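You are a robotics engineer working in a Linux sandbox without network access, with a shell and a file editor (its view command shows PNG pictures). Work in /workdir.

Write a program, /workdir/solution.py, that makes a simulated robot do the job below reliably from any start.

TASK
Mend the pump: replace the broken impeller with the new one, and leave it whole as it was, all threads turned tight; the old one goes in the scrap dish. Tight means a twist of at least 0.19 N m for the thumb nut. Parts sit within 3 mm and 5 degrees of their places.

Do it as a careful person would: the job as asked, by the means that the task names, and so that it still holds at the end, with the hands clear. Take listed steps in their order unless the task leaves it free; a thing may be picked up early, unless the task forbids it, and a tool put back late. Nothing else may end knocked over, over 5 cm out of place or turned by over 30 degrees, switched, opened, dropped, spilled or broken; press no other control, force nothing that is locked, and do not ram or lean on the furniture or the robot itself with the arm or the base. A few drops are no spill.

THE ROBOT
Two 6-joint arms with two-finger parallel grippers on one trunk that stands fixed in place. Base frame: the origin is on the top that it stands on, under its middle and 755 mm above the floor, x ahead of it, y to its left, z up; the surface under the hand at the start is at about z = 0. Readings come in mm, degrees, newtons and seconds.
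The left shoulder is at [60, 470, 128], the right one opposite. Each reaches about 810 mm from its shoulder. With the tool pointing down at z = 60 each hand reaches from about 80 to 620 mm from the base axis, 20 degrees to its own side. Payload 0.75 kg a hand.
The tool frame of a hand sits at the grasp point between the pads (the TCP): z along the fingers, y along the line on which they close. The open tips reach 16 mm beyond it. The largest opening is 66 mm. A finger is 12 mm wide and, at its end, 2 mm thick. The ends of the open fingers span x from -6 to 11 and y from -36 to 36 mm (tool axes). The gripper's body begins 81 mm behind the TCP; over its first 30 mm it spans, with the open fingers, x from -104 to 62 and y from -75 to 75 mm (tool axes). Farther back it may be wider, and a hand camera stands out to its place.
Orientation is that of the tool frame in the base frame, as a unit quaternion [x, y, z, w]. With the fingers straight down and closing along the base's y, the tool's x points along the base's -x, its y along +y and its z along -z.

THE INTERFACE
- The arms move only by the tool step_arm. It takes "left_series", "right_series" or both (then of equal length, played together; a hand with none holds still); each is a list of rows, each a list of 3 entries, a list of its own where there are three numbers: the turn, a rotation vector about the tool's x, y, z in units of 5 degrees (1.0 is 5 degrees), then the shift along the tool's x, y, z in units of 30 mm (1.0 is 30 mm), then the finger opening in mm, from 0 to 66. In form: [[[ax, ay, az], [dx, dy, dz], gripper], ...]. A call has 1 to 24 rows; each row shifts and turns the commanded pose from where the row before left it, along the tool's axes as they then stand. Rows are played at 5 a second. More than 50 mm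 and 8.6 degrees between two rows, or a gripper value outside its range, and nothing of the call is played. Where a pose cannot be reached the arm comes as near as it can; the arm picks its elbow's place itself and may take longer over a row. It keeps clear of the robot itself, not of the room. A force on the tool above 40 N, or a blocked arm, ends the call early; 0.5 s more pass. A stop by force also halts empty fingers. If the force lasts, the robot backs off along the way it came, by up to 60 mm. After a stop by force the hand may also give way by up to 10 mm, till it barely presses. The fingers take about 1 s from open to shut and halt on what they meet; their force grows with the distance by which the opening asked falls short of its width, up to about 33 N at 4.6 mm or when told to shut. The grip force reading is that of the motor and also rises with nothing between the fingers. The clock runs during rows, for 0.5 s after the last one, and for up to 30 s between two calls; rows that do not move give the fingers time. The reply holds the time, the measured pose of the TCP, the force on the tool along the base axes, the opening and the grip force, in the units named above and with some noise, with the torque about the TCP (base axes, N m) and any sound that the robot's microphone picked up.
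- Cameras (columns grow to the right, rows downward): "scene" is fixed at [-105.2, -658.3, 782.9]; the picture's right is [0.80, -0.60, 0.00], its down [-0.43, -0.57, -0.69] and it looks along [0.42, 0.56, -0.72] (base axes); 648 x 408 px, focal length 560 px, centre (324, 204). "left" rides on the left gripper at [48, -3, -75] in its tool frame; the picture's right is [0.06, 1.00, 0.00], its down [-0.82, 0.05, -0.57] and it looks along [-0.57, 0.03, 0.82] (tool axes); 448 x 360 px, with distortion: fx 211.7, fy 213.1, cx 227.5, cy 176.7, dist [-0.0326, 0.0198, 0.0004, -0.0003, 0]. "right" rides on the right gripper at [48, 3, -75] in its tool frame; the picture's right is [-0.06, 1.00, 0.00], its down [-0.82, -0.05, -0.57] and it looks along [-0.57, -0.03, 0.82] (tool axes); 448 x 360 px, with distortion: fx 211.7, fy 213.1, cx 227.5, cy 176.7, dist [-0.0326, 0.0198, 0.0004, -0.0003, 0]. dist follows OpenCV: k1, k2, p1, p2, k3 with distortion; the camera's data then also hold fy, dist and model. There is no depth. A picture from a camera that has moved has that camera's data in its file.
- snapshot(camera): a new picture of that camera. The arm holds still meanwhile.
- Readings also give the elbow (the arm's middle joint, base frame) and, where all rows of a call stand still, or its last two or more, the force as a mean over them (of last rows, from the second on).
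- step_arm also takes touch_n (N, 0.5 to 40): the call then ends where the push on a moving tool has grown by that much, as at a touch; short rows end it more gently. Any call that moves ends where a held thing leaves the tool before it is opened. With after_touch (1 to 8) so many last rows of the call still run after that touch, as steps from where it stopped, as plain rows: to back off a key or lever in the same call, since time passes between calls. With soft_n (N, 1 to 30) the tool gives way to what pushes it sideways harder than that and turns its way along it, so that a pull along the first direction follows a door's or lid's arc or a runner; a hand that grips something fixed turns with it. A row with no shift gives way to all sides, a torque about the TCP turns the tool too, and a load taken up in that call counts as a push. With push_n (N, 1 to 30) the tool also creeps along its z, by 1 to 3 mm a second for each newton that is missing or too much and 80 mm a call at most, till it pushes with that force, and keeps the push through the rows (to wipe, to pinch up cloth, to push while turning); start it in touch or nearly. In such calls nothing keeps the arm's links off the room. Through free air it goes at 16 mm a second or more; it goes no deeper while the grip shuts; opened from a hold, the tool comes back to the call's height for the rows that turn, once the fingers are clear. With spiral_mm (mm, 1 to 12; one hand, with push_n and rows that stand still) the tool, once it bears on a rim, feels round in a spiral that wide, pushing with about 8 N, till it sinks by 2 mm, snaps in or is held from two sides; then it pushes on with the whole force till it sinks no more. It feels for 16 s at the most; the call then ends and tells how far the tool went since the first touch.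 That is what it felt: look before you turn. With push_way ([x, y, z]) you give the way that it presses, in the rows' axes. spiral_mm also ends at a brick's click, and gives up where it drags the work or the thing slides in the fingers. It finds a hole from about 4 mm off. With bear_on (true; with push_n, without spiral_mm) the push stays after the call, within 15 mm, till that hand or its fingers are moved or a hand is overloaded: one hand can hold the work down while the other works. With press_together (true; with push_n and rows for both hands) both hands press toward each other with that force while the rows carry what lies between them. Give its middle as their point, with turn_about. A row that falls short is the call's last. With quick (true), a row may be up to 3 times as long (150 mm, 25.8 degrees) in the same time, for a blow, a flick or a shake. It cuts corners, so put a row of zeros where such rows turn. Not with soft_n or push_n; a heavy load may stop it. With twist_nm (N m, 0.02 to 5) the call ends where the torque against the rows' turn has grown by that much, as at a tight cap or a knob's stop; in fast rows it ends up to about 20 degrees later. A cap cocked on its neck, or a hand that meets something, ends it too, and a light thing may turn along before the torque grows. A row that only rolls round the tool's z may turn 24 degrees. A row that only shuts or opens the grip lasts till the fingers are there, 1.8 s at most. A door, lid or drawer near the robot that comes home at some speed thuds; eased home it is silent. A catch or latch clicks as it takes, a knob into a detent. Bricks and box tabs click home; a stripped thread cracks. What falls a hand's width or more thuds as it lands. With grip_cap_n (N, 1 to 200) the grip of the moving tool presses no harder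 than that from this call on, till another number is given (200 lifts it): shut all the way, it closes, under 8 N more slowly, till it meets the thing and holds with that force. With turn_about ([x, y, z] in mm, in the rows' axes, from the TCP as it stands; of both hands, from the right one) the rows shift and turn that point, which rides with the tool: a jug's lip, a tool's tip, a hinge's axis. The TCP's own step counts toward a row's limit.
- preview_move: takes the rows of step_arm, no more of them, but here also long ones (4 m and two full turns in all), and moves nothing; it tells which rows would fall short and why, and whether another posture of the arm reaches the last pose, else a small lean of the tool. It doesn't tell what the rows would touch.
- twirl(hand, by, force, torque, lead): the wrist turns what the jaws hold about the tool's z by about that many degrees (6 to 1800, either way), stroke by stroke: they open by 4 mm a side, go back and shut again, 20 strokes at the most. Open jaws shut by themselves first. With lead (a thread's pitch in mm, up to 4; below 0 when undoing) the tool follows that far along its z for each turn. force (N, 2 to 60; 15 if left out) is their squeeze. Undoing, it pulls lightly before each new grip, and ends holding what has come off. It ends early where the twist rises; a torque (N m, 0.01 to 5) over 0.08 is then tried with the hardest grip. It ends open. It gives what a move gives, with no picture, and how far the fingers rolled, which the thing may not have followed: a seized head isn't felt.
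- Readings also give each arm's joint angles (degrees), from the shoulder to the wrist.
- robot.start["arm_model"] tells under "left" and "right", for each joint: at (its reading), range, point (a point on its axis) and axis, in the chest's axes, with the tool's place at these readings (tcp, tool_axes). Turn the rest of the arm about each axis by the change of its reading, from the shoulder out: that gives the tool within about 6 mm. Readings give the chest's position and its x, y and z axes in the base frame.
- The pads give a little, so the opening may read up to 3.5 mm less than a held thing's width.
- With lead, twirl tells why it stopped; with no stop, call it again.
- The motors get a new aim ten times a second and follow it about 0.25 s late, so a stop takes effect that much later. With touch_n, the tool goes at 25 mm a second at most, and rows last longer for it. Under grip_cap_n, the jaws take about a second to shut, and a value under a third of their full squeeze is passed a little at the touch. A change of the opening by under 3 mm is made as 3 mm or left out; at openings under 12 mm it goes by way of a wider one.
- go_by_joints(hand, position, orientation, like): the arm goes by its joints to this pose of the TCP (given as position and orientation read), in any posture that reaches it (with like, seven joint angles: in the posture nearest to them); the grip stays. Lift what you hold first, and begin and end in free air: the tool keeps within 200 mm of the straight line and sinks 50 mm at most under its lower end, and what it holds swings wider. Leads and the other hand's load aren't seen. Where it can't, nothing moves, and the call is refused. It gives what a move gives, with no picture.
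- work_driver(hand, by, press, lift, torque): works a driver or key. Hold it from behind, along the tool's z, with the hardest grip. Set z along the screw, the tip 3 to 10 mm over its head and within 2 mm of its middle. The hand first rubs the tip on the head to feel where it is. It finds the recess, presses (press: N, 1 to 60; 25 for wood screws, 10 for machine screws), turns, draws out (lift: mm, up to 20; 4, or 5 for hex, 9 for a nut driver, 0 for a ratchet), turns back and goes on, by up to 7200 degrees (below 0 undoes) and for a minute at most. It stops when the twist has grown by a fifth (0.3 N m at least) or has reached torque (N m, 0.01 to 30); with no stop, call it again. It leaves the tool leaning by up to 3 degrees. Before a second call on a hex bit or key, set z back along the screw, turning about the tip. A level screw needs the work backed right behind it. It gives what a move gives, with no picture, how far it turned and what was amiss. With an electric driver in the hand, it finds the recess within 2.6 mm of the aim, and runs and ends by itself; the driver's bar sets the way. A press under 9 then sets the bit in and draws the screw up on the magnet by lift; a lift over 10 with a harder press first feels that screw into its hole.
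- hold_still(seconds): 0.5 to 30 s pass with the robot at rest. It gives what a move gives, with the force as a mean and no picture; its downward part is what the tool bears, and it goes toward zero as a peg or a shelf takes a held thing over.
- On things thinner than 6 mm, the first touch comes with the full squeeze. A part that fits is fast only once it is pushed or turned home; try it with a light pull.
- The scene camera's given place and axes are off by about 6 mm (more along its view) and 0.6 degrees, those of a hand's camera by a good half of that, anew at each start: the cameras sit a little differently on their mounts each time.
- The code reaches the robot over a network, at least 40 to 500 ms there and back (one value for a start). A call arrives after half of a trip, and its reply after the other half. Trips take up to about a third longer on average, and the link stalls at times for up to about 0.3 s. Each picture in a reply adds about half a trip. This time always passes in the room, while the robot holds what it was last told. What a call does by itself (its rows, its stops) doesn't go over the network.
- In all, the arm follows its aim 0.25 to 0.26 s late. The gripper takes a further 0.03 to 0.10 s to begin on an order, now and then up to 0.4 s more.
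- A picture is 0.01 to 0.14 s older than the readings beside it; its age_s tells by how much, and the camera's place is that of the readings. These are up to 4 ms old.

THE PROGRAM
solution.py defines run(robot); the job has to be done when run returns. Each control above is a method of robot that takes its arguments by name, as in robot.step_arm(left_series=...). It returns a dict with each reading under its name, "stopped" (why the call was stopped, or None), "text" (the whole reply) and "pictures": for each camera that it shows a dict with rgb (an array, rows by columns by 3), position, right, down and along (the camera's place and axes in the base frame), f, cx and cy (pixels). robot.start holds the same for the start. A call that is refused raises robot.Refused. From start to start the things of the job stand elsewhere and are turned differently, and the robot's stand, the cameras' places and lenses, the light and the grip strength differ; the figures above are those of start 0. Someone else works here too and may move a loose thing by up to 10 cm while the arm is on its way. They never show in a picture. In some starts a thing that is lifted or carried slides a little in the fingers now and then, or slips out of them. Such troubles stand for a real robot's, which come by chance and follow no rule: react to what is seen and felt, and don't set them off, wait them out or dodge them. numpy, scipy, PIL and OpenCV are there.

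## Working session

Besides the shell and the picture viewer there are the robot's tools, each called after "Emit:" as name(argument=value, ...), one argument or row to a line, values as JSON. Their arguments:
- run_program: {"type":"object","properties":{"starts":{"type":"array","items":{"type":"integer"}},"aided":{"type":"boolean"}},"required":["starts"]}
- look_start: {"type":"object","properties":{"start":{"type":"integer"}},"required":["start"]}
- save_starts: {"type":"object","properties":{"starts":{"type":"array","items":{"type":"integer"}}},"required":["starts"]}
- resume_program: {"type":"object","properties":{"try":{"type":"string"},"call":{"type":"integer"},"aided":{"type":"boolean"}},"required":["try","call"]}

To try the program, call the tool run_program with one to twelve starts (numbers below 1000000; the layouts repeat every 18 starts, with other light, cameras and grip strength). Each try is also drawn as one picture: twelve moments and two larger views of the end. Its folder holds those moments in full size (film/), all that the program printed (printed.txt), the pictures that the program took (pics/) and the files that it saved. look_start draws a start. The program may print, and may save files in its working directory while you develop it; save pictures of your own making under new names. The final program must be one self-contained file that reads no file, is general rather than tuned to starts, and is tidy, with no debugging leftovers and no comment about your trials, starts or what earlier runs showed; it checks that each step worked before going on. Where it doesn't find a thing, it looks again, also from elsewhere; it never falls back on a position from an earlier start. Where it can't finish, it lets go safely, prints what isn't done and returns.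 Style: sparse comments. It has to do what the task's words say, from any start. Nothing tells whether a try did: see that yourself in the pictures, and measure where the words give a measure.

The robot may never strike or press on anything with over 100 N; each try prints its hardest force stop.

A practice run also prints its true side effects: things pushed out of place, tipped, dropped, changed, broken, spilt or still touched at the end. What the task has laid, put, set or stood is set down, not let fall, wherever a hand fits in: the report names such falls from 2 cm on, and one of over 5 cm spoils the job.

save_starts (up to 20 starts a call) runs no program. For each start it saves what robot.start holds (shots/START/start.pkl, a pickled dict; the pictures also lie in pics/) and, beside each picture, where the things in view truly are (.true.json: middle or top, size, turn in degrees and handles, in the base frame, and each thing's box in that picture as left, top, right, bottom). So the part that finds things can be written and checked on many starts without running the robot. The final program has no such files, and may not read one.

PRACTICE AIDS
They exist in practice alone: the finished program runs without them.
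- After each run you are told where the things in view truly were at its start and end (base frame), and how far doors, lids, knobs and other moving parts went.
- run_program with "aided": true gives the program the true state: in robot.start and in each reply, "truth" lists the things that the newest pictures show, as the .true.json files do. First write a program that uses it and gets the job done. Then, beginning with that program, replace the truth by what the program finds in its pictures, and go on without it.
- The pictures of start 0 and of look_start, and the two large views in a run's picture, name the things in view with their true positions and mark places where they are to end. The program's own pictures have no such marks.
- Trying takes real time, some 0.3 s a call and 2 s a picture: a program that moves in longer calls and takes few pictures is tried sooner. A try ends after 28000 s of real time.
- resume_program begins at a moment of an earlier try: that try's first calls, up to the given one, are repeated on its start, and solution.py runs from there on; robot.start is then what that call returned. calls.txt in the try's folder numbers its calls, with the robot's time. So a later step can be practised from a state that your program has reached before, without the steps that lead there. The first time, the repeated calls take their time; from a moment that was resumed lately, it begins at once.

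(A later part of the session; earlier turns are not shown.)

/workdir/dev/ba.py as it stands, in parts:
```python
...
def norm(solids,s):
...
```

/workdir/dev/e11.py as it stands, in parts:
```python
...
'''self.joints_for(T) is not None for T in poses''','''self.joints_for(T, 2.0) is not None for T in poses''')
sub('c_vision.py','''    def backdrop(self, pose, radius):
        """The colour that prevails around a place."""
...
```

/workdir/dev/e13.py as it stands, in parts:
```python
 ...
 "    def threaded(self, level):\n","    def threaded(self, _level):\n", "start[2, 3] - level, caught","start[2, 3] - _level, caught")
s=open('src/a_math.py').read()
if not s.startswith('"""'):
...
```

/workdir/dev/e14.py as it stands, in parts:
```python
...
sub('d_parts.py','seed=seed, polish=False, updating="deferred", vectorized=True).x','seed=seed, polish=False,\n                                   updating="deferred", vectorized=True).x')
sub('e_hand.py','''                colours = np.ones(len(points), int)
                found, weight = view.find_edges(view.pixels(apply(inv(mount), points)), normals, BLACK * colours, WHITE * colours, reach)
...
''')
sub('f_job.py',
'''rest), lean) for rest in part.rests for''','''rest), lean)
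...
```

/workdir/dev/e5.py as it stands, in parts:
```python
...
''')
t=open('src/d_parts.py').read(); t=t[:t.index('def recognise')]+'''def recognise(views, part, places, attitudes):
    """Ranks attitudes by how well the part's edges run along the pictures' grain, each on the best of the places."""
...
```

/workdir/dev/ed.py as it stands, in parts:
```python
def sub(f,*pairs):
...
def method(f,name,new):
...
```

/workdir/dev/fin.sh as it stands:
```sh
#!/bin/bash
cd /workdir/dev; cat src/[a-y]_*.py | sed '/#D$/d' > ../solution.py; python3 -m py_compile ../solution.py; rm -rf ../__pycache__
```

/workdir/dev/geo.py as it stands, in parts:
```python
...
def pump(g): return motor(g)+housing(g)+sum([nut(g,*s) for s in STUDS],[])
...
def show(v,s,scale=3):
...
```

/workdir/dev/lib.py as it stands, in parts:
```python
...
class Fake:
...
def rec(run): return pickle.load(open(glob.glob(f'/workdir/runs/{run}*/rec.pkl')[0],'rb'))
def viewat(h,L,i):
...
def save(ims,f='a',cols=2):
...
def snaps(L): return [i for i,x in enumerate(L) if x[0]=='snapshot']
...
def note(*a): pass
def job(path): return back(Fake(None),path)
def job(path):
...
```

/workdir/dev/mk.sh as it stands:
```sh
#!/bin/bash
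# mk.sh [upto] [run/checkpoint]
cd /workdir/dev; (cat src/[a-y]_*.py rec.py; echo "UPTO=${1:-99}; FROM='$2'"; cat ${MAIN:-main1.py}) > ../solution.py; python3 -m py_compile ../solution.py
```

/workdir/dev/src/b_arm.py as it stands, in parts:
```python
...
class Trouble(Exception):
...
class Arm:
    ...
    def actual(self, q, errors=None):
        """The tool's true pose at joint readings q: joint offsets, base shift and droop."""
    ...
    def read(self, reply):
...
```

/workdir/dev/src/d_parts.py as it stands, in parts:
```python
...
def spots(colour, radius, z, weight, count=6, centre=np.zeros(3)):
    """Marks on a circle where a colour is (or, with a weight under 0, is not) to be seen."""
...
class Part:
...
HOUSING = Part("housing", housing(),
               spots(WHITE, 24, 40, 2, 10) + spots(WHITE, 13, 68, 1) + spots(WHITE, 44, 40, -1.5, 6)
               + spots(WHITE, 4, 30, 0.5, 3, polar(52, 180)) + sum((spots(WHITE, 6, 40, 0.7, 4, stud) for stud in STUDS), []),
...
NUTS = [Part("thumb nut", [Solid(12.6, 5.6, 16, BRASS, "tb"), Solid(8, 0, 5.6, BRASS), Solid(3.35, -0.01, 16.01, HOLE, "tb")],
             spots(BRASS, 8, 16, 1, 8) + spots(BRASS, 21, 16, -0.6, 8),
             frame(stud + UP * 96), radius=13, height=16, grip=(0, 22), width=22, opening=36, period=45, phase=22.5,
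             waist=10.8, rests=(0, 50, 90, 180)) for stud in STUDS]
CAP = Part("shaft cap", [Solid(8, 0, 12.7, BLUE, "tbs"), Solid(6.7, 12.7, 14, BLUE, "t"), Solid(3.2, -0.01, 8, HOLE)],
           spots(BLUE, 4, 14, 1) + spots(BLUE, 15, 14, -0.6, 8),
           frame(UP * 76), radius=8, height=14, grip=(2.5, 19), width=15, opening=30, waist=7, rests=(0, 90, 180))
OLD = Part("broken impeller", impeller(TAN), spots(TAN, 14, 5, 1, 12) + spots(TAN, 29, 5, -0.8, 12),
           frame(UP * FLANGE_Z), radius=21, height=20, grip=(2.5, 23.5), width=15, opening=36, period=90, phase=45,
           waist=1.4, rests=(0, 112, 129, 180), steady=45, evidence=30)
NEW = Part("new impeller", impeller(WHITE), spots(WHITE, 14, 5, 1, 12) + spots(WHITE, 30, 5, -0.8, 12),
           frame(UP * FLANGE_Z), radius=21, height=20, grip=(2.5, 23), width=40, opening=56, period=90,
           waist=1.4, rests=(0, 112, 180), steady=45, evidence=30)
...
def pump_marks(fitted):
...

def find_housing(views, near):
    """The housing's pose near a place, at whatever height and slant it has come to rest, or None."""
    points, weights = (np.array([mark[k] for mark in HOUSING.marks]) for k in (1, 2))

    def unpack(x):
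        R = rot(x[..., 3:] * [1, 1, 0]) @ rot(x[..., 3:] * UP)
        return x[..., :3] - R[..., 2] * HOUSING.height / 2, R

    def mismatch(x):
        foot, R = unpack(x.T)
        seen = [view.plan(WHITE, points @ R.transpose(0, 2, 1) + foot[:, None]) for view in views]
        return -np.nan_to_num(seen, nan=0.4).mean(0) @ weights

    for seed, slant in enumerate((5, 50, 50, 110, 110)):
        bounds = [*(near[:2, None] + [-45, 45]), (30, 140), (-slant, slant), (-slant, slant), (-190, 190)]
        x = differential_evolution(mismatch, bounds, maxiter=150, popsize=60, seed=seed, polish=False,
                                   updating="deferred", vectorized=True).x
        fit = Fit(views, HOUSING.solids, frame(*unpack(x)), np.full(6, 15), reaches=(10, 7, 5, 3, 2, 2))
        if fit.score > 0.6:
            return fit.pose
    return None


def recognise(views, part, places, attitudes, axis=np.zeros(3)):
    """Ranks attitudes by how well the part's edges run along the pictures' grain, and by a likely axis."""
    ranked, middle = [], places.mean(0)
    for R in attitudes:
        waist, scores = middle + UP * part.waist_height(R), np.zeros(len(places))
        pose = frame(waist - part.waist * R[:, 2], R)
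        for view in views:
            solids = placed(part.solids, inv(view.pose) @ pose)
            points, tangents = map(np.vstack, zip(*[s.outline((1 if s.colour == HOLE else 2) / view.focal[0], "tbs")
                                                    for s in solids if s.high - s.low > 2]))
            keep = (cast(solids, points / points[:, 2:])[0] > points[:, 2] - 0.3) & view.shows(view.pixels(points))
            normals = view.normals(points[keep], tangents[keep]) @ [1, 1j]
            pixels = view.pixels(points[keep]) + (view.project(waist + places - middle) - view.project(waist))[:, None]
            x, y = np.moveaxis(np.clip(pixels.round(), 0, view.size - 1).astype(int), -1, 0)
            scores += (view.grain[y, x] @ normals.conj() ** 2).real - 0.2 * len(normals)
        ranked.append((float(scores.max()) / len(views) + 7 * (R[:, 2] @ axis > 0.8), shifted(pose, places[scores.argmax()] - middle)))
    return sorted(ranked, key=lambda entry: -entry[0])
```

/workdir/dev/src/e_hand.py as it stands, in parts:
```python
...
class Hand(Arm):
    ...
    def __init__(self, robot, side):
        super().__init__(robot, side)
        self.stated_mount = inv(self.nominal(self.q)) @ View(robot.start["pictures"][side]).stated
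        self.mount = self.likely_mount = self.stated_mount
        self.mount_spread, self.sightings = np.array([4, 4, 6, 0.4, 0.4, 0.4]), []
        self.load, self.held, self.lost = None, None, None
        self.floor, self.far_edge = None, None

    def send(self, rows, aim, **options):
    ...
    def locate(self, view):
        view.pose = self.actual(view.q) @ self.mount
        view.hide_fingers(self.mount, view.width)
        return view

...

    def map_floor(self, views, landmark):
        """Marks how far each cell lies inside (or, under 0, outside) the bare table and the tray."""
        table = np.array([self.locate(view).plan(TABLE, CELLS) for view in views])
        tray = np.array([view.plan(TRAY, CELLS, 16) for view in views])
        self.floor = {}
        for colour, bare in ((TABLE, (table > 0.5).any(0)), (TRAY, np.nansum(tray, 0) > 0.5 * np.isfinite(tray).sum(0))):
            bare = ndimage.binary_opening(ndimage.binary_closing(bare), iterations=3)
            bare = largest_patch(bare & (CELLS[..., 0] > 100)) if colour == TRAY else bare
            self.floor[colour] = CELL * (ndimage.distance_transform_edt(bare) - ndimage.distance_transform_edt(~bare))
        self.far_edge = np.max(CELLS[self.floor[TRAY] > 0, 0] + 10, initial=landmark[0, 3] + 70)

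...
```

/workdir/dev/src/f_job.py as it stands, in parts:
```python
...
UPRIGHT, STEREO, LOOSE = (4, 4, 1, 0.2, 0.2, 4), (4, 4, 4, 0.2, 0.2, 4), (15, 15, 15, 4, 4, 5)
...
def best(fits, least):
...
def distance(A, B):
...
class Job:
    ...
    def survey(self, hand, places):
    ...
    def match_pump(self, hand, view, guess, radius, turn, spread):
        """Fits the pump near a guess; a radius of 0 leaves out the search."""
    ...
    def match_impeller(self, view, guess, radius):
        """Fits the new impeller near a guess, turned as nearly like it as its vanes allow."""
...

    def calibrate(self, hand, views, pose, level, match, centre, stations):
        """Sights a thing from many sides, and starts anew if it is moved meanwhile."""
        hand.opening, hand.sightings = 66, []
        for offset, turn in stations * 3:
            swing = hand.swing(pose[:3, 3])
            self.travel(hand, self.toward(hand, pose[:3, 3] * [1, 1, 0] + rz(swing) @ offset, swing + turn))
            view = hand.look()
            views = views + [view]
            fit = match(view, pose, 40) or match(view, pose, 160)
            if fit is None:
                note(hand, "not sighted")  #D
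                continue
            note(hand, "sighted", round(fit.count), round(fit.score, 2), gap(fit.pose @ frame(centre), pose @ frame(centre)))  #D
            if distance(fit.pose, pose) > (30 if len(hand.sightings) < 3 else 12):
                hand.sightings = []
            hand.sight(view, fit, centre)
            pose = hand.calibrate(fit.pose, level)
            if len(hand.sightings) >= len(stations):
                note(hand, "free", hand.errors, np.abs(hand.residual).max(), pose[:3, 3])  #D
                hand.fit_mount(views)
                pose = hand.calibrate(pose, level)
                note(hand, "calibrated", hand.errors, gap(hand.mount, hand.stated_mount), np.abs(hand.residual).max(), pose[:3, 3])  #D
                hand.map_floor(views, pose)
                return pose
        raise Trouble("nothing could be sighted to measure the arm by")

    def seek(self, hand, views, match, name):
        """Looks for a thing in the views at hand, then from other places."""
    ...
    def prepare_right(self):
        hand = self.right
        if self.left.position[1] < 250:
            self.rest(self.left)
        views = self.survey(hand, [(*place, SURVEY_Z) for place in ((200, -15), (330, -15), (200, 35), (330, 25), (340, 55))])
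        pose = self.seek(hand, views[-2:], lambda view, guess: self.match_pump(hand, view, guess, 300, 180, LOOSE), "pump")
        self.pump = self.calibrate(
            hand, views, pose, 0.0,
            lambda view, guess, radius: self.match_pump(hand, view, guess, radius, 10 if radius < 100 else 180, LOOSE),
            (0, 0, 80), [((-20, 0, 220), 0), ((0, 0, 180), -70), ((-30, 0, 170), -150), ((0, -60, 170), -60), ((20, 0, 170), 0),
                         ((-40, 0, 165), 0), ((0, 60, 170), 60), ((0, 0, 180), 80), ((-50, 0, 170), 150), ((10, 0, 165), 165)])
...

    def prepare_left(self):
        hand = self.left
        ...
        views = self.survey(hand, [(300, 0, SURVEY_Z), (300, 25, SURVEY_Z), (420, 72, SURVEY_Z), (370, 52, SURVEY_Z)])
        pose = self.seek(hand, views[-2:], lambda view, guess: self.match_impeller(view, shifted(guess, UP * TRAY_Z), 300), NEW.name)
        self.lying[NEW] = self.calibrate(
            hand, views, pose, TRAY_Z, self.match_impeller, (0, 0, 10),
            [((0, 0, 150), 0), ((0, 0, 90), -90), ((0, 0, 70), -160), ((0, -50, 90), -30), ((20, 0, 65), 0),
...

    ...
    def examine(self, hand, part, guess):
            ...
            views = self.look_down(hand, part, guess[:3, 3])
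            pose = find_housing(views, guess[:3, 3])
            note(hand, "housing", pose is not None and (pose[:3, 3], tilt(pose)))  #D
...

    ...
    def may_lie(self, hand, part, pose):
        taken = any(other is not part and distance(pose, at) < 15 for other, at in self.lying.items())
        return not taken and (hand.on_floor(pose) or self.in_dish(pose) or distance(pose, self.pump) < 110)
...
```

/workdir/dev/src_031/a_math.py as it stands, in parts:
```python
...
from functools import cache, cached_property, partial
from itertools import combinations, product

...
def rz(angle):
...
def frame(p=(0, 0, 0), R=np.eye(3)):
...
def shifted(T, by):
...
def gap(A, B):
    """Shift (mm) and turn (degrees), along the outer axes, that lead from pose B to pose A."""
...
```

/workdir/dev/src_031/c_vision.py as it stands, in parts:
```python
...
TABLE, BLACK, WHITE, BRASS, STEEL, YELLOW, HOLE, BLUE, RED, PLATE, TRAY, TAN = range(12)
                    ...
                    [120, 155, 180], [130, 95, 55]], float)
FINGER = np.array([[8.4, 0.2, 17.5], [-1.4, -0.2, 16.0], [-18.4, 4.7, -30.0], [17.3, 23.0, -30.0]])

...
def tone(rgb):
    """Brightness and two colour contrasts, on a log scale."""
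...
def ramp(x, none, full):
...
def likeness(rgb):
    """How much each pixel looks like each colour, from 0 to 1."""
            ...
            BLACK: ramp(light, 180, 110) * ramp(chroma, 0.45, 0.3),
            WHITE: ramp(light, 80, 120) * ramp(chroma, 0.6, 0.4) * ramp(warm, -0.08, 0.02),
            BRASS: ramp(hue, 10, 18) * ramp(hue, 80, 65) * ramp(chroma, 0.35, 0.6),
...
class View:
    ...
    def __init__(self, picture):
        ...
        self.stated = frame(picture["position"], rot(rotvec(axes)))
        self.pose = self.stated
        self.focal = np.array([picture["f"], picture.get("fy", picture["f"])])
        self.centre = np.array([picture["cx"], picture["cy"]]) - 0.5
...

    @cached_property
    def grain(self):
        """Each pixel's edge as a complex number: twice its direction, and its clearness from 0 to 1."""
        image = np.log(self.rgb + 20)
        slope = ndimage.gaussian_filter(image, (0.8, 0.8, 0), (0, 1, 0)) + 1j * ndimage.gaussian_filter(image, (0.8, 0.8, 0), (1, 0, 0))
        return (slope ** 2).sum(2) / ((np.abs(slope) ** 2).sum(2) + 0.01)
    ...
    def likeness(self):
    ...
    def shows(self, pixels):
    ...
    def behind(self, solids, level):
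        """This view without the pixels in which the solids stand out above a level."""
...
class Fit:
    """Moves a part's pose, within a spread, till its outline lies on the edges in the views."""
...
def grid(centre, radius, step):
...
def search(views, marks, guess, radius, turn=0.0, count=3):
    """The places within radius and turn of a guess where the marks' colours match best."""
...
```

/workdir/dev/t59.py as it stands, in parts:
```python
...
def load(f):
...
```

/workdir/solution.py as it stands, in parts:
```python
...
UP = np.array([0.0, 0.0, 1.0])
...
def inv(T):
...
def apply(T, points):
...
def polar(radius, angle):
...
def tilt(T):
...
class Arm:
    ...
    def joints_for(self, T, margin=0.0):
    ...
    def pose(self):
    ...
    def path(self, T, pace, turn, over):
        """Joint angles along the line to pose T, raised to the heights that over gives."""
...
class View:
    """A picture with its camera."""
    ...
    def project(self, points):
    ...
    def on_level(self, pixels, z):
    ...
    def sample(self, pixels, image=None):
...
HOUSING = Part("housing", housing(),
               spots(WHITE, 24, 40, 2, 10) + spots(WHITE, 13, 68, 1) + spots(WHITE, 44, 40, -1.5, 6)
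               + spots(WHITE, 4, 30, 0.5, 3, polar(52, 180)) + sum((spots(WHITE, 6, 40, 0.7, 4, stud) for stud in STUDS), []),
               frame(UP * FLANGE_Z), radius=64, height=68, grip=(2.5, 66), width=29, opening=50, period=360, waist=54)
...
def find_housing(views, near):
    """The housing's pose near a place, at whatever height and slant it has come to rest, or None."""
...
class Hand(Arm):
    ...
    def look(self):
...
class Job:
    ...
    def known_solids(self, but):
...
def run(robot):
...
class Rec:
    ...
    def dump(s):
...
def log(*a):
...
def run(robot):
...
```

Emit:
run_program(
  starts=[314,332],
)

```text
start 314: the program ran to its end; ended at 1264 s after 664 calls; force stops 0; side effects: none; picture: runs/033_start314/film.png
truly, at the start (base frame, mm): drain pump motor middle [311.0, -109.0, 52.0], turned -131.0 degrees; new impeller middle [250.0, 99.0, 16.0], turned -12.0 degrees; pump housing middle [310.0, -108.0, 90.0], turned -131.0 degrees; thumb nut middle [350.0, -144.0, 104.0], turned -131.0 degrees; thumb nut middle [326.0, -59.0, 104.0], turned -131.0 degrees; thumb nut middle [263.0, -130.0, 104.0], turned -131.0 degrees; pump scrap top [218.0, -338.0, 4.0], turned -99.0 degrees; scrap dish middle [218.0, -338.0, 15.0], turned -99.0 degrees; drain pump leaflet middle [545.0, -100.0, 133.0], turned -90.0 degrees; sparkling water jug middle [585.0, -460.0, 65.0], turned 0.0 degrees; juice jug middle [585.0, 260.0, 65.0], turned 0.0 degrees
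truly, at the end (base frame, mm): drain pump motor middle [313.0, -109.0, 52.0], turned -132.0 degrees; new impeller middle [313.0, -108.0, 66.0], turned 47.0 degrees; pump housing middle [392.0, -524.0, 34.0], turned -118.0 degrees; shaft cap middle [313.0, -109.0, 83.0], turned 26.0 degrees; thumb nut middle [357.0, -304.0, 8.0], turned -105.0 degrees; thumb nut middle [375.0, -364.0, 8.0], turned -115.0 degrees; thumb nut middle [334.0, -413.0, 8.0], turned -168.0 degrees; broken impeller middle [226.0, -336.0, 14.0], turned 174.0 degrees; pump scrap top [218.0, -338.0, 4.0], turned -99.0 degrees; sparkling water jug middle [585.0, -460.0, 65.0], turned 0.0 degrees; scrap dish middle [218.0, -338.0, 15.0], turned -99.0 degrees; juice jug middle [585.0, 260.0, 65.0], turned 0.0 degrees; pump spares tray middle [275.0, 150.0, 8.0], turned -90.0 degrees
Trouble: the housing can't be found
Trouble: the housing can't be found
Trouble: the housing can't be found
Trouble: the housing can't be found

start 332: the program ran to its end; ended at 996 s after 587 calls; force stops 0; side effects: none; picture: runs/033_start332/film.png
truly, at the start (base frame, mm): drain pump motor middle [311.0, -109.0, 52.0], turned -131.0 degrees; new impeller middle [250.0, 99.0, 16.0], turned -12.0 degrees; pump housing middle [310.0, -108.0, 90.0], turned -131.0 degrees; thumb nut middle [350.0, -144.0, 104.0], turned -131.0 degrees; thumb nut middle [326.0, -59.0, 104.0], turned -131.0 degrees; thumb nut middle [263.0, -130.0, 104.0], turned -131.0 degrees; pump scrap top [218.0, -338.0, 4.0], turned -99.0 degrees; scrap dish middle [218.0, -338.0, 15.0], turned -99.0 degrees; drain pump leaflet middle [545.0, -100.0, 133.0], turned -90.0 degrees; sparkling water jug middle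 [585.0, -460.0, 65.0], turned 0.0 degrees; juice jug middle [585.0, 260.0, 65.0], turned 0.0 degrees
truly, at the end (base frame, mm): drain pump motor middle [306.0, -111.0, 52.0], turned -129.0 degrees; new impeller middle [306.0, -111.0, 66.0], turned 51.0 degrees; pump housing middle [304.0, -110.0, 90.0], turned -129.0 degrees; thumb nut middle [351.0, -301.0, 8.0], turned -104.0 degrees; thumb nut middle [386.0, -355.0, 8.0], turned -114.0 degrees; thumb nut middle [340.0, -401.0, 8.0], turned 63.0 degrees; broken impeller middle [220.0, -336.0, 14.0], turned 175.0 degrees; pump scrap top [218.0, -338.0, 4.0], turned -99.0 degrees; sparkling water jug middle [585.0, -460.0, 65.0], turned 0.0 degrees; scrap dish middle [218.0, -338.0, 15.0], turned -99.0 degrees; juice jug middle [585.0, 260.0, 65.0], turned 0.0 degrees; pump spares tray middle [275.0, 150.0, 8.0], turned -90.0 degrees
Trouble: the thumb nut slipped out
Trouble: the thumb nut isn't on the pump
Trouble: the housing slipped out
```

```bash
cd /workdir/dev; cp final_031.py ../solution.py; cat > t60.py <<'E'
from lib import *
import json
from multiprocessing import Pool
def pic(h,f):
    d=json.load(open(f[:-4]+'.json')); d['rgb']=np.array(Image.open(f).convert('RGB'))
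    h.robot.snapshot=lambda camera:{'pictures':{h.side:d}}; h.width=66.; v=View(d)
    h.q=h.joints_for(v.stated@inv(h.stated_mount)); return h.look()
def files(run,side='right'): return {int(os.path.basename(f).split('_')[0]):f for f in sorted(glob.glob(f'/workdir/runs/{run}/pics/*_{side}.png'),key=lambda f:int(os.path.basename(f).split('_')[0]))}
def case(run):
    L=rec(run); J1=job(run+'/1'); J=job(run+'/11'); n=int([l for l in open(f'/workdir/runs/{run}/log.txt') if 'CHECKPOINT 11' in l][0].split()[4])
    S=snaps(L); cal=[viewat(J1.right,L,i) for i in S[8:15]]
    whites=np.vstack([v.sample(v.project(apply(J1.pump,[polar(24,a)+UP*96 for a in range(18,360,36)]))) for v in cal])
    vs=[viewat(J.right,L,i) for i in S if i>n][:4] if 0 else [viewat(J.right,L,i) for i in [i for i in S if i>n][:4]]
    return run[-3:],np.median(whites,0),vs,J.lying[HOUSING],J.known_solids(HOUSING)
if __name__=='__main__':
    C=Pool(2).map(case,[os.path.basename(r) for r in sorted(glob.glob('/workdir/runs/028_*')+glob.glob('/workdir/runs/033_*'))])
    J=job('033_start332/11'); F=files('032_start332'); p=np.array([334,-394.])
    ns=[n for n in F if 535<n<620]; V={n:pic(J.right,F[n]) for n in ns}
    print([(n,(V[n].on_level([224,110],0)[:2]).round().astype(int).tolist()) for n in ns])
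    for k in range(0,len(ns)-3,4):
        vs=[V[n] for n in ns[k:k+4]]; c=np.mean([v.pose[:3,3] for v in vs],0)
        if np.linalg.norm(c[:2]-p)<45:
            T=find_housing(vs,c*[1,1,0]); print(ns[k],c,'found',None if T is None else (T[:3,3],tilt(T)))
    pickle.dump((C,V),open('t60.pkl','wb'))
E
OMP_NUM_THREADS=1 python3 t60.py 2>&1 | tail; grep -E "LOST|TROUBLE|sweep|housing" ../runs/033_start332/log.txt | cut -d'|' -f1 | cut -c1-200 | tail -14
```

```text
[(541, [307, -324]), (543, [321, -324]), (546, [323, -310]), (548, [309, -305]), (551, [303, -326]), (553, [321, -324]), (555, [325, -310]), (557, [307, -305]), (560, [477, -312]), (563, [492, -313]), (566, [498, -299]), (568, [481, -294]), (571, [481, -384]), (573, [496, -391]), (575, [506, -377]), (577, [489, -367]), (580, [497, -350]), (583, [512, -354]), (585, [518, -340]), (587, [502, -331]), (590, [359, -179]), (593, [375, -175]), (595, [375, -159]), (597, [355, -161]), (600, [282, -171]), (604, [297, -166]), (606, [293, -152]), (608, [274, -155]), (613, [368, -389]), (616, [384, -395]), (618, [388, -380])]
377 621 r take housing [2.88 -0.64 64.93] 
378 624 r TROUBLE the housing slipped out 
385 631 r over seat housing 254 0.98 0.37 
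389 638 r take housing [2.82 0.14 65.25] 
391 640 r parted housing 83 0.9 25.07 0.44 
392 643 r park housing [305. -520 0.] 
394 648 r in hand housing 113 0.36 [-0.4 -0.4 0.1 0 -1. -3.4] 279 0.89 [-1.3 -0.4 3.1 0.2 -2.5 -3.6] 
=== CHECKPOINT 11 call 554 time 928.5 fit the housing
565 955 r housing (array([306.03, -521.53, 0.51]), 0.06761816068158025) 
565 955 r found housing 637 0.96 [-0.01 -0.01 0 -0.] [306.02 -521.54 0.51] 
569 965 r take housing [2.78 0.77 64.9] 
572 972 r in hand housing 214 0.7 [0.2 -0.3 0 0 -0.1 0.1] 219 0.71 [0.2 -0.4 -0.1 0 -0.1 0.1] 
576 980 r dipped housing [0 0.] [0.45 1.4 -6.76 -0.86 0.75] 
584 990 r over seat housing 250 0.98 0.25 
```

```bash
cd /workdir/dev; cat > t61.py <<'E'
from lib import *
C,V=pickle.load(open('t60.pkl','rb'))
J=job('033_start332/11'); known=J.known_solids(HOUSING)
vs=[V[n] for n in (551,553,555,557)]
T=find_housing(vs,np.array([330,-390,0.])); print('find_housing from the sweep pictures',None if T is None else (T[:3,3],tilt(T)))
F=search([v.behind(known,4) for v in vs],HOUSING.marks,frame((315,-316,0)),290,180.,12)
print([(round(m,2),*P[:2,3].round().astype(int).tolist()) for m,P in F]); print('nuts',[P[:2,3].round() for p,P in J.lying.items() if p in NUTS])
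IV=np.array([196,184,171.]); ring=[polar(24,a)+UP*40 for a in range(18,360,36)]+[polar(13,a)+UP*68 for a in range(18,360,60)]
G=[]
for name,w,vs,P,known in C:
    g=IV/w; g/=g.mean(); t=np.vstack([tone(v.sample(v.project(apply(P,ring)))*g) for v in vs])
    cells=grid(P[:3,3],150,5); cells=cells[(np.linalg.norm(cells-P[:3,3]*[1,1,0],axis=-1)>100)&(cells[...,0]<440)&(cells[...,1]<-400)]
    gl=[]
    for v in vs:
        u=v.project(cells); c=v.sample(u[v.shows(u)])*g; k=likeness(c[None].astype(np.float32))[WHITE][0]>.7; gl.append(tone(c[k]))
    gl=np.vstack(gl); G.append(gl)
    print(name,g,'warm',np.percentile(t[:,1],[10,50,90]),'green',np.percentile(t[:,2],[10,50,90]),'| glare',len(gl),*([np.percentile(gl[:,1],[10,50]),np.percentile(gl[:,2],[50,90])] if len(gl) else []))
E
python3 t61.py | sed 's/0\././g; s/  */ /g'
```

```text
find_housing from the sweep pictures (array([ 335.76, -392.74, .35]), .1383219519729956)
[(.8, 337, -390), (.77, 538, -345), (.77, 538, -345), (.76, 487, -303), (.76, 523, -339), (.76, 490, -333), (.76, 487, -333), (.76, 523, -339), (.76, 490, -381), (.75, 514, -351), (.75, 511, -351), (.75, 508, -348)]
nuts [array([ 351., -30.]), array([ 384., -353.]), array([ 34., -399.])]
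200 [1.04 1. .96] warm [.05 .07 .14] green [-.01 -. .01] | glare 601 [.19 .33] [-.16 -.06]
201 [1.03 1. .97] warm [.06 .08 .12] green [-.01 . .01] | glare 785 [.19 .32] [-.1 -.07]
202 [1.02 1. .99] warm [.07 .09 .13] green [-.01 -. .01] | glare 742 [.28 .36] [-.16 -.06]
203 [1.05 1.01 .94] warm [.08 .1 .14] green [.02 .02 .03] | glare 372 [.21 .35] [-.02 .07]
204 [1.03 1. .97] warm [.06 .09 .13] green [-.01 . .02] | glare 319 [.28 .38] [-.05 -.02]
205 [1. 1.01 .99] warm [.04 .1 .17] green [.02 .03 .05] | glare 186 [.3 .41] [.01 .12]
206 [1.01 1.02 .97] warm [.07 .08 .11] green [.01 .02 .03] | glare 331 [.28 .37] [-.1 -.03]
207 [.97 1. 1.02] warm [.04 .06 .09] green [-. . .01] | glare 540 [.2 .31] [-.08 -.05]
208 [.97 1. 1.03] warm [.05 .07 .1 ] green [. .01 .03] | glare 275 [.2 .34] [-.07 -.03]
209 [.99 1. 1. ] warm [-. .03 .09] green [.01 .02 .03] | glare 260 [.26 .35] [-.08 -.04]
210 [1.04 1.01 .95] warm [.3 .58 .69] green [-.16 -.1 -.05] | glare 1071 [.1 .31] [-.1 .01]
211 [1.03 .99 .98] warm [. .04 .09] green [.01 .01 .02] | glare 942 [.13 .29] [-.07 -.03]
314 [1.05 1.02 .93] warm [.06 .07 .1 ] green [.02 .03 .04] | glare 329 [.24 .35] [-.04 . ]
332 [1.07 .99 .95] warm [.08 .11 .12] green [-.04 -.03 .01] | glare 252 [.22 .37] [-.07 -.01]
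```

```bash
cd /workdir/dev; cat > e15.py <<'E'
from ed import *
sub('c_vision.py',
"FINGER = np.array([[8.4","IVORY = np.array([196, 184, 171])\nFINGER = np.array([[8.4",
"ramp(chroma, 0.6, 0.4) * ramp(warm, -0.08, 0.02)","ramp(chroma, 0.6, 0.2) * ramp(warm, -0.08, 0.02)",
"        self.pose = self.stated\n","        self.pose, self.likeness = self.stated, None\n",
'''    @cached_property
    def likeness(self):
        return likeness(self.rgb)

''','')
sub('e_hand.py',
"        self.floor, self.far_edge = None, None\n","        self.floor, self.far_edge, self.gain = None, None, np.ones(3)\n",
"        view.pose = self.actual(view.q) @ self.mount\n","        view.pose, view.likeness = self.actual(view.q) @ self.mount, likeness(view.rgb * self.gain)\n",
'''    def map_floor(self''','''    def balance(self, views, marks, pose):
        """Sets the camera's colour gains by a white part that the views show."""
        points = apply(pose, [point for colour, point, weight in marks if colour == WHITE and weight > 0])
        gain = IVORY / np.median([view.sample(view.project(points)) for view in map(self.locate, views)], (0, 1))
        self.gain = gain / gain.mean()
        note(self, "gain", self.gain)  #D

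    def map_floor(self''')
sub('f_job.py',
"pose, level, match, centre, stations):","pose, level, marks, match, centre, stations):",
"                hand.map_floor(views, pose)\n","                hand.balance(views[-len(stations):], marks, pose)\n                hand.map_floor(views, pose)\n",
"            hand, views, pose, 0.0,\n","            hand, views, pose, 0.0, pump_marks(self.fitted),\n",
"TRAY_Z, self.match_impeller, (0, 0, 10),","TRAY_Z, NEW.marks, self.match_impeller, (0, 0, 10),",
"pose = find_housing(views, guess[:3, 3])","pose = find_housing(views, guess)",
"        taken = any(other is not part and","        taken = part is not HOUSING and any(other is not part and")
s=open('src/d_parts.py').read()
a=s.index("    for seed, slant in enumerate((5, 50"); b=s.index("\n\ndef recognise")
s=s[:a]+'''    def evolve(seed, slant):
        bounds = [*(guess[:2, 3:] + [-45, 45]), (30, 140), (-slant, slant), (-slant, slant), (-190, 190)]
        return frame(*unpack(differential_evolution(mismatch, bounds, maxiter=150, popsize=60, seed=seed, polish=False,
                                                    updating="deferred", vectorized=True).x))

    fits = []
    for pose in chain([guess], map(evolve, range(5), (5, 50, 50, 110, 110))):
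        fits.append(Fit(views, HOUSING.solids, pose, np.full(6, 15), reaches=(10, 7, 5, 3, 2, 2)))
        if fits[-1].score > 0.8:
            break
    fit = max(fits, key=lambda fit: fit.score)
    return fit.pose if fit.score > 0.6 else None
'''+s[b:]
s=s.replace("def find_housing(views, near):","def find_housing(views, guess):").replace("pose near a place, at whatever","pose near a guess, at whatever")
open('src/d_parts.py','w').write(s)
sub('a_math.py',"import combinations, product","import chain, combinations, product")
E
python3 e15.py; cat > t62.py <<'E'
from lib import *
from multiprocessing import Pool
C,V=pickle.load(open('t60.pkl','rb'))
w=C[-1][1]; C.append(('332s',w,[V[n] for n in (551,553,555,557)],frame((335.8,-392.7,0),rz(-31)),C[-1][4]))
C.append(('332t',w,[V[n] for n in (590,593,595,597)],frame((335.8,-392.7,0),rz(-31)),C[-2][4]))
def one(c):
    name,w,vs,P,known=c; g=IVORY/w; g/=g.mean(); out=[]
    for v in vs: v.likeness=likeness(v.rgb*g)
    shown=[v.behind(known,4) for v in vs]; mid=frame(np.mean([v.pose[:3,3] for v in vs],0)*[1,1,0])
    for k in (1,1.7,2.4):
        F=search(shown,[(c,p,w*k if w<0 else w) for c,p,w in HOUSING.marks],mid,290,180.,25)
        out.append((max([m for m,T in F if distance(T,P)<12],default=0),max([m for m,T in F if distance(T,P)>45],default=0)))
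    T=find_housing(vs,P); far=find_housing(vs,shifted(P,[25,-25,0])@frame(R=rz(70)))
    return name,np.array(out).ravel(),*[None if t is None else gap(t,P)[[0,1,2,5]].round(1) for t in (T,far)]
for r in Pool(2).imap(one,[c for c in C if c[0]!='210']): print(*r)
E
OMP_NUM_THREADS=1 python3 t62.py 2>&1 | sed 's/  */ /g'
```

```text
200 [0.88 0.6 0.86 0.48 0.84 0. ] [-1.3 -1.4 -1.3 -0.2] [-1.3 -1.4 -1.3 -0.2]
201 [0.92 0.78 0.91 0.65 0.9 0.52] [-1. 0.5 0.5 0.1] [-1. 0.5 0.5 0.1]
202 [0.88 0. 0.85 0. 0.83 0. ] [-0.5 0.1 0.1 -0. ] [-0.5 0.1 0.1 -0. ]
203 [0.9 0.54 0.87 0.46 0.84 0.38] [-2.7 -1. -1.5 0. ] [-2.7 -1. -1.5 0. ]
204 [0.89 0.67 0.86 0.58 0.84 0.49] [-0.3 -0.3 -1.1 -0.2] [-0.3 -0.3 -1.1 -0.2]
205 [0.89 0.51 0.88 0.43 0.86 0. ] [1. 1.4 0.1 0.2] [1. 1.4 0.1 0.2]
206 [0.9 0.52 0.88 0. 0.86 0. ] [-0.1 -0.5 0.7 0.1] [-0.1 -0.5 0.7 0.1]
207 [0.87 0.57 0.84 0.48 0.81 0.4 ] [0.5 1.3 1.2 0.2] [0.5 1.3 1.2 0.2]
208 [0.86 0.51 0.84 0.45 0.81 0.41] [ 1. -0.6 1. 0.1] [ 1. -0.6 1. 0.1]
209 [0.87 0.59 0.84 0.49 0.82 0.4 ] [-0.2 1.8 1. 0. ] [-0.2 1.8 1. 0. ]
211 [0.83 0.66 0.79 0.6 0.75 0.55] [1.4 0.7 0.2 0.3] [1.4 0.7 0.2 0.3]
314 [0.9 0.64 0.87 0.53 0.85 0.42] [-1. 0.2 0.7 0.2] [-1. 0.2 0.7 0.2]
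332 [0.9 0. 0.88 0. 0.85 0. ] [ 0.1 -0.8 0.5 -0. ] [ 0.1 -0.8 0.5 -0. ]
332s [0.89 0.74 0.87 0.6 0.85 0.51] [-0. -0. 0.4 0.4] [-0. -0. 0.4 0.4]
332t [0.69 0.68 0.63 0.59 0.56 0.53] [-0.1 -0.2 0.3 0.7] [-0.1 -0.2 0.3 0.7]
```

```bash
cd /workdir/dev; python3 - <<'E'
from ed import *
sub('d_parts.py',"spots(WHITE, 44, 40, -1.5, 6)","spots(WHITE, 44, 40, -2.5, 6)")
E
cat > t63.py <<'E'
from lib import *
import json
from multiprocessing import Pool
def load(f,g):
    d=json.load(open(f[:-4]+'.json')); d['rgb']=np.clip(np.array(Image.open(f).convert('RGB'))*g,0,255); v=View(d); v.likeness=likeness(v.rgb); return v
def files(run,side): return [f for f in sorted(glob.glob(f'{run}/pics/*_{side}.png'),key=lambda f:int(os.path.basename(f).split('_')[0])) if int(os.path.basename(f).split('_')[0])>0]
class H:
    load_solids=lambda s:[]
def one(run):
    J=Job.__new__(Job); J.fitted=[OLD,CAP,HOUSING,*NUTS]; out=[]
    for g in ([.96,1,1.04],[1,1,1],[1.04,1,.96]):
        a=b=0
        for f in files(run,'right')[3:5]:
            v=load(f,g); G=frame(v.on_level([224,110],0)); fit=J.match_pump(H(),v,G,300,180,LOOSE)
            if fit: a=max(a,search([v],pump_marks(J.fitted),fit.pose,20,10,1)[0][0])
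        for f in files(run,'left')[2:4]:
            v=load(f,g); fit=J.match_impeller(v,frame(v.on_level([224,110],0)+UP*6),300)
            if fit: b=max(b,search([v],NEW.marks,fit.pose,20,0,1)[0][0])
        out+=[a,b]
    return run[-3:],np.array(out)
if __name__=='__main__':
    runs=sorted(glob.glob('/workdir/runs/028_*')+glob.glob('/workdir/runs/03[12]_*'))
    R=Pool(2).map(one,runs); A=np.array([r[1] for r in R])
    print('cool pump,imp | as is | warm'); print('min',A.min(0),'median',np.median(A,0))
    for n,a in R:
        if a.min()<.55: print(n,a)
E
OMP_NUM_THREADS=1 timeout 570 python3 t63.py
```

```text
cool pump,imp | as is | warm
min [0.   0.   0.   0.78 0.   0.  ] median [0.67 0.96 0.7  0.99 0.68 0.92]
202 [0.   1.   0.   1.   0.   0.88]
210 [0.58 0.   0.71 0.99 0.7  0.98]
211 [0.59 0.92 0.77 0.78 0.8  0.  ]
310 [0.   1.   0.   0.94 0.   0.73]
314 [0.48 0.78 0.69 0.96 0.73 0.98]
318 [0.65 0.   0.64 0.99 0.6  1.  ]
335 [0.62 0.98 0.56 1.   0.47 0.93]
```

```bash
cd /workdir/dev; python3 - <<'E'
from ed import *
method('f_job.py','seek','''    def seek(self, hand, views, marks, match, name):
        """Looks for a thing in the views at hand, then from other places, allowing for warm or cold light."""
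        for places in ([], [(400, 25, 200), (400, 50, 200), (400, 70, 200)],
                       [(250, 60, 200, 40), (480, 55, 200, 120), (330, 40, 200, -70)]):
            views = self.survey(hand, places) or views
            for warmth in (0, 0.06, -0.06, 0.12, -0.12):
                hand.gain = np.array([1 + warmth, 1, 1 - warmth])
                fit = best(filter(None, (match(view, frame(view.on_level([224, 110], 0))) for view in map(hand.locate, views))), 0)
                if fit:
                    hand.balance([view for view, *_ in fit.marks], marks, fit.pose)
                    return fit.pose
        raise Trouble(f"the {name} can't be found")
''')
sub('f_job.py',
'''        pose = self.seek(hand, views[-2:], lambda view, guess: self.match_pump(hand, view, guess, 300, 180, LOOSE), "pump")
''','''        marks = pump_marks(self.fitted)
        pose = self.seek(hand, views[-2:], marks, lambda view, guess: self.match_pump(hand, view, guess, 300, 180, LOOSE), "pump")
''',
"pose, 0.0, pump_marks(self.fitted),","pose, 0.0, marks,",
'''self.seek(hand, views[-2:], lambda view, guess: self.match_impeller''','''self.seek(hand, views[-2:], NEW.marks,
                         lambda view, guess: self.match_impeller''')
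E
cat > t64.py <<'E'
from lib import *
from multiprocessing import Pool
def one(run):
    L=rec(run); out=[]; S=snaps(L)
    for g in ([.9,1,1.1],[1,1,1],[1.1,1,.9]):
        J=Job(Fake(L[0][2])); J.survey=lambda h,p:[]
        for h,idx,marks,match in ((J.right,[i for i in S if 'right' in L[i][2]['pictures']][3:5],pump_marks(J.fitted),lambda v,G:J.match_pump(J.right,v,G,300,180,LOOSE)),
                       (J.left,[i for i in S if 'left' in L[i][2]['pictures']][2:4],NEW.marks,lambda v,G:J.match_impeller(v,shifted(G,UP*6),300))):
            vs=[viewat(h,L,i) for i in idx]
            for v in vs: v.rgb=np.clip(v.rgb*g,0,255).astype(np.float32)
            if h is J.right and run[-3:]=='202' and g[0]==1: save([v.rgb.astype(np.uint8) for v in vs])
            if h is J.right and run[-3:]=='202': out.append('skip'); continue
            try: P=J.seek(h,vs,marks,match,''); out.append(f'{P[0,3]:.0f},{P[1,3]:.0f} {h.gain[0]/h.gain[2]*g[0]/g[2]:.2f}')
            except Trouble: out.append('NONE')
    J=job(run+'/2'); return run[-3:],'|',*out[::2],'| true',J.pump[:2,3].round(),'||',*out[1::2],'| true',J.lying[NEW][:2,3].round()
runs=[os.path.basename(r) for r in sorted(glob.glob('/workdir/runs/028_*')+glob.glob('/workdir/runs/033_*'))]
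for r in Pool(2).imap(one,runs): print(*r,flush=True)
E
OMP_NUM_THREADS=1 timeout 570 python3 t64.py
```

```text
200 | 291,-122 1.03 291,-122 1.03 291,-122 1.03 | true [ 306. -135.] || 267,116 1.01 267,116 1.01 267,116 1.01 | true [282. 117.]
201 | 229,-119 0.99 229,-119 0.99 229,-119 0.99 | true [ 221. -128.] || 307,153 0.99 307,153 0.99 321,138 0.91 | true [290. 127.]
202 | skip skip skip | true [ 398. -135.] || 295,107 0.94 295,107 0.94 295,107 0.94 | true [264. 104.]
203 | 393,-109 1.09 393,-109 1.09 393,-109 1.09 | true [ 417. -114.] || 343,103 1.03 343,103 1.03 343,103 1.03 | true [356. 112.]
204 | 354,-114 1.06 354,-114 1.06 354,-114 1.06 | true [ 363. -123.] || 258,98 1.01 258,98 1.01 258,98 1.01 | true [276. 117.]
205 | 345,-134 0.91 345,-134 0.91 345,-134 0.91 | true [ 384. -120.] || 302,147 0.95 302,147 0.95 306,138 0.99 | true [283. 138.]
206 | 316,-118 1.03 316,-118 1.03 316,-118 1.03 | true [ 309. -107.] || 232,112 0.96 232,112 0.96 232,112 0.96 | true [260. 107.]
207 | 338,-125 0.95 338,-125 0.95 338,-125 0.95 | true [ 350. -125.] || 301,135 0.90 296,137 0.99 301,135 0.90 | true [300. 135.]
208 | 345,-118 0.92 345,-118 0.92 345,-118 0.92 | true [ 326. -100.] || 243,135 0.90 243,135 0.90 243,135 0.90 | true [233. 149.]
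209 | 381,-149 1.02 381,-149 1.02 381,-149 1.02 | true [ 376. -135.] || 283,100 0.93 283,100 0.93 283,100 0.93 | true [288. 104.]
210 | 341,-165 1.08 341,-165 1.08 341,-165 1.08 | true [ 341. -136.] || 214,122 1.08 210,133 1.03 210,133 1.02 | true [244. 141.]
211 | 268,-112 1.08 268,-112 1.08 268,-112 1.08 | true [ 287. -115.] || 252,124 0.80 252,124 0.80 252,124 0.80 | true [290. 120.]
314 | 323,-114 1.12 323,-114 1.12 323,-114 1.12 | true [ 311. -106.] || 233,116 1.01 233,116 1.01 233,116 1.01 | true [262. 107.]
332 | 318,-116 1.04 318,-116 1.14 318,-116 1.25 | true [ 310. -107.] || 234,108 1.03 234,108 1.03 234,108 1.03 | true [260. 107.]
```

View /workdir/pics/a.png

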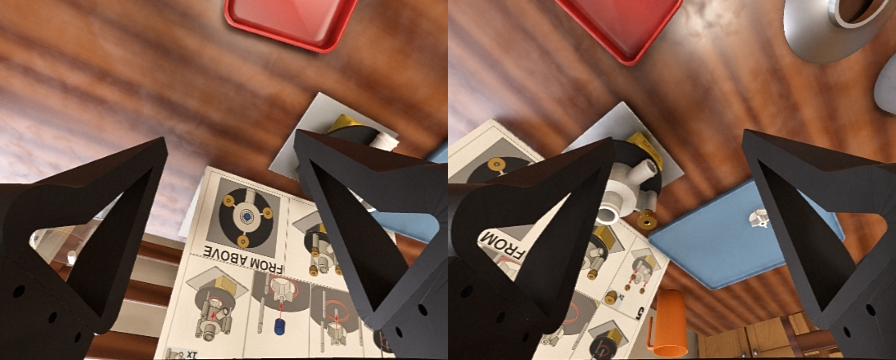

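```bash
cd /workdir/dev; ./fin.sh; python3 unused.py; cp ../solution.py final_034.py; rm -rf src_034; cp -r src src_034; ./mk.sh
```

```text
never read ['_', 'run']
undefined {'trouble'}
search {'score'}
threaded {'_level'}
1856 lines; longest 136 ; over 140: 0 ; docstrings 95 ; comments 12
```

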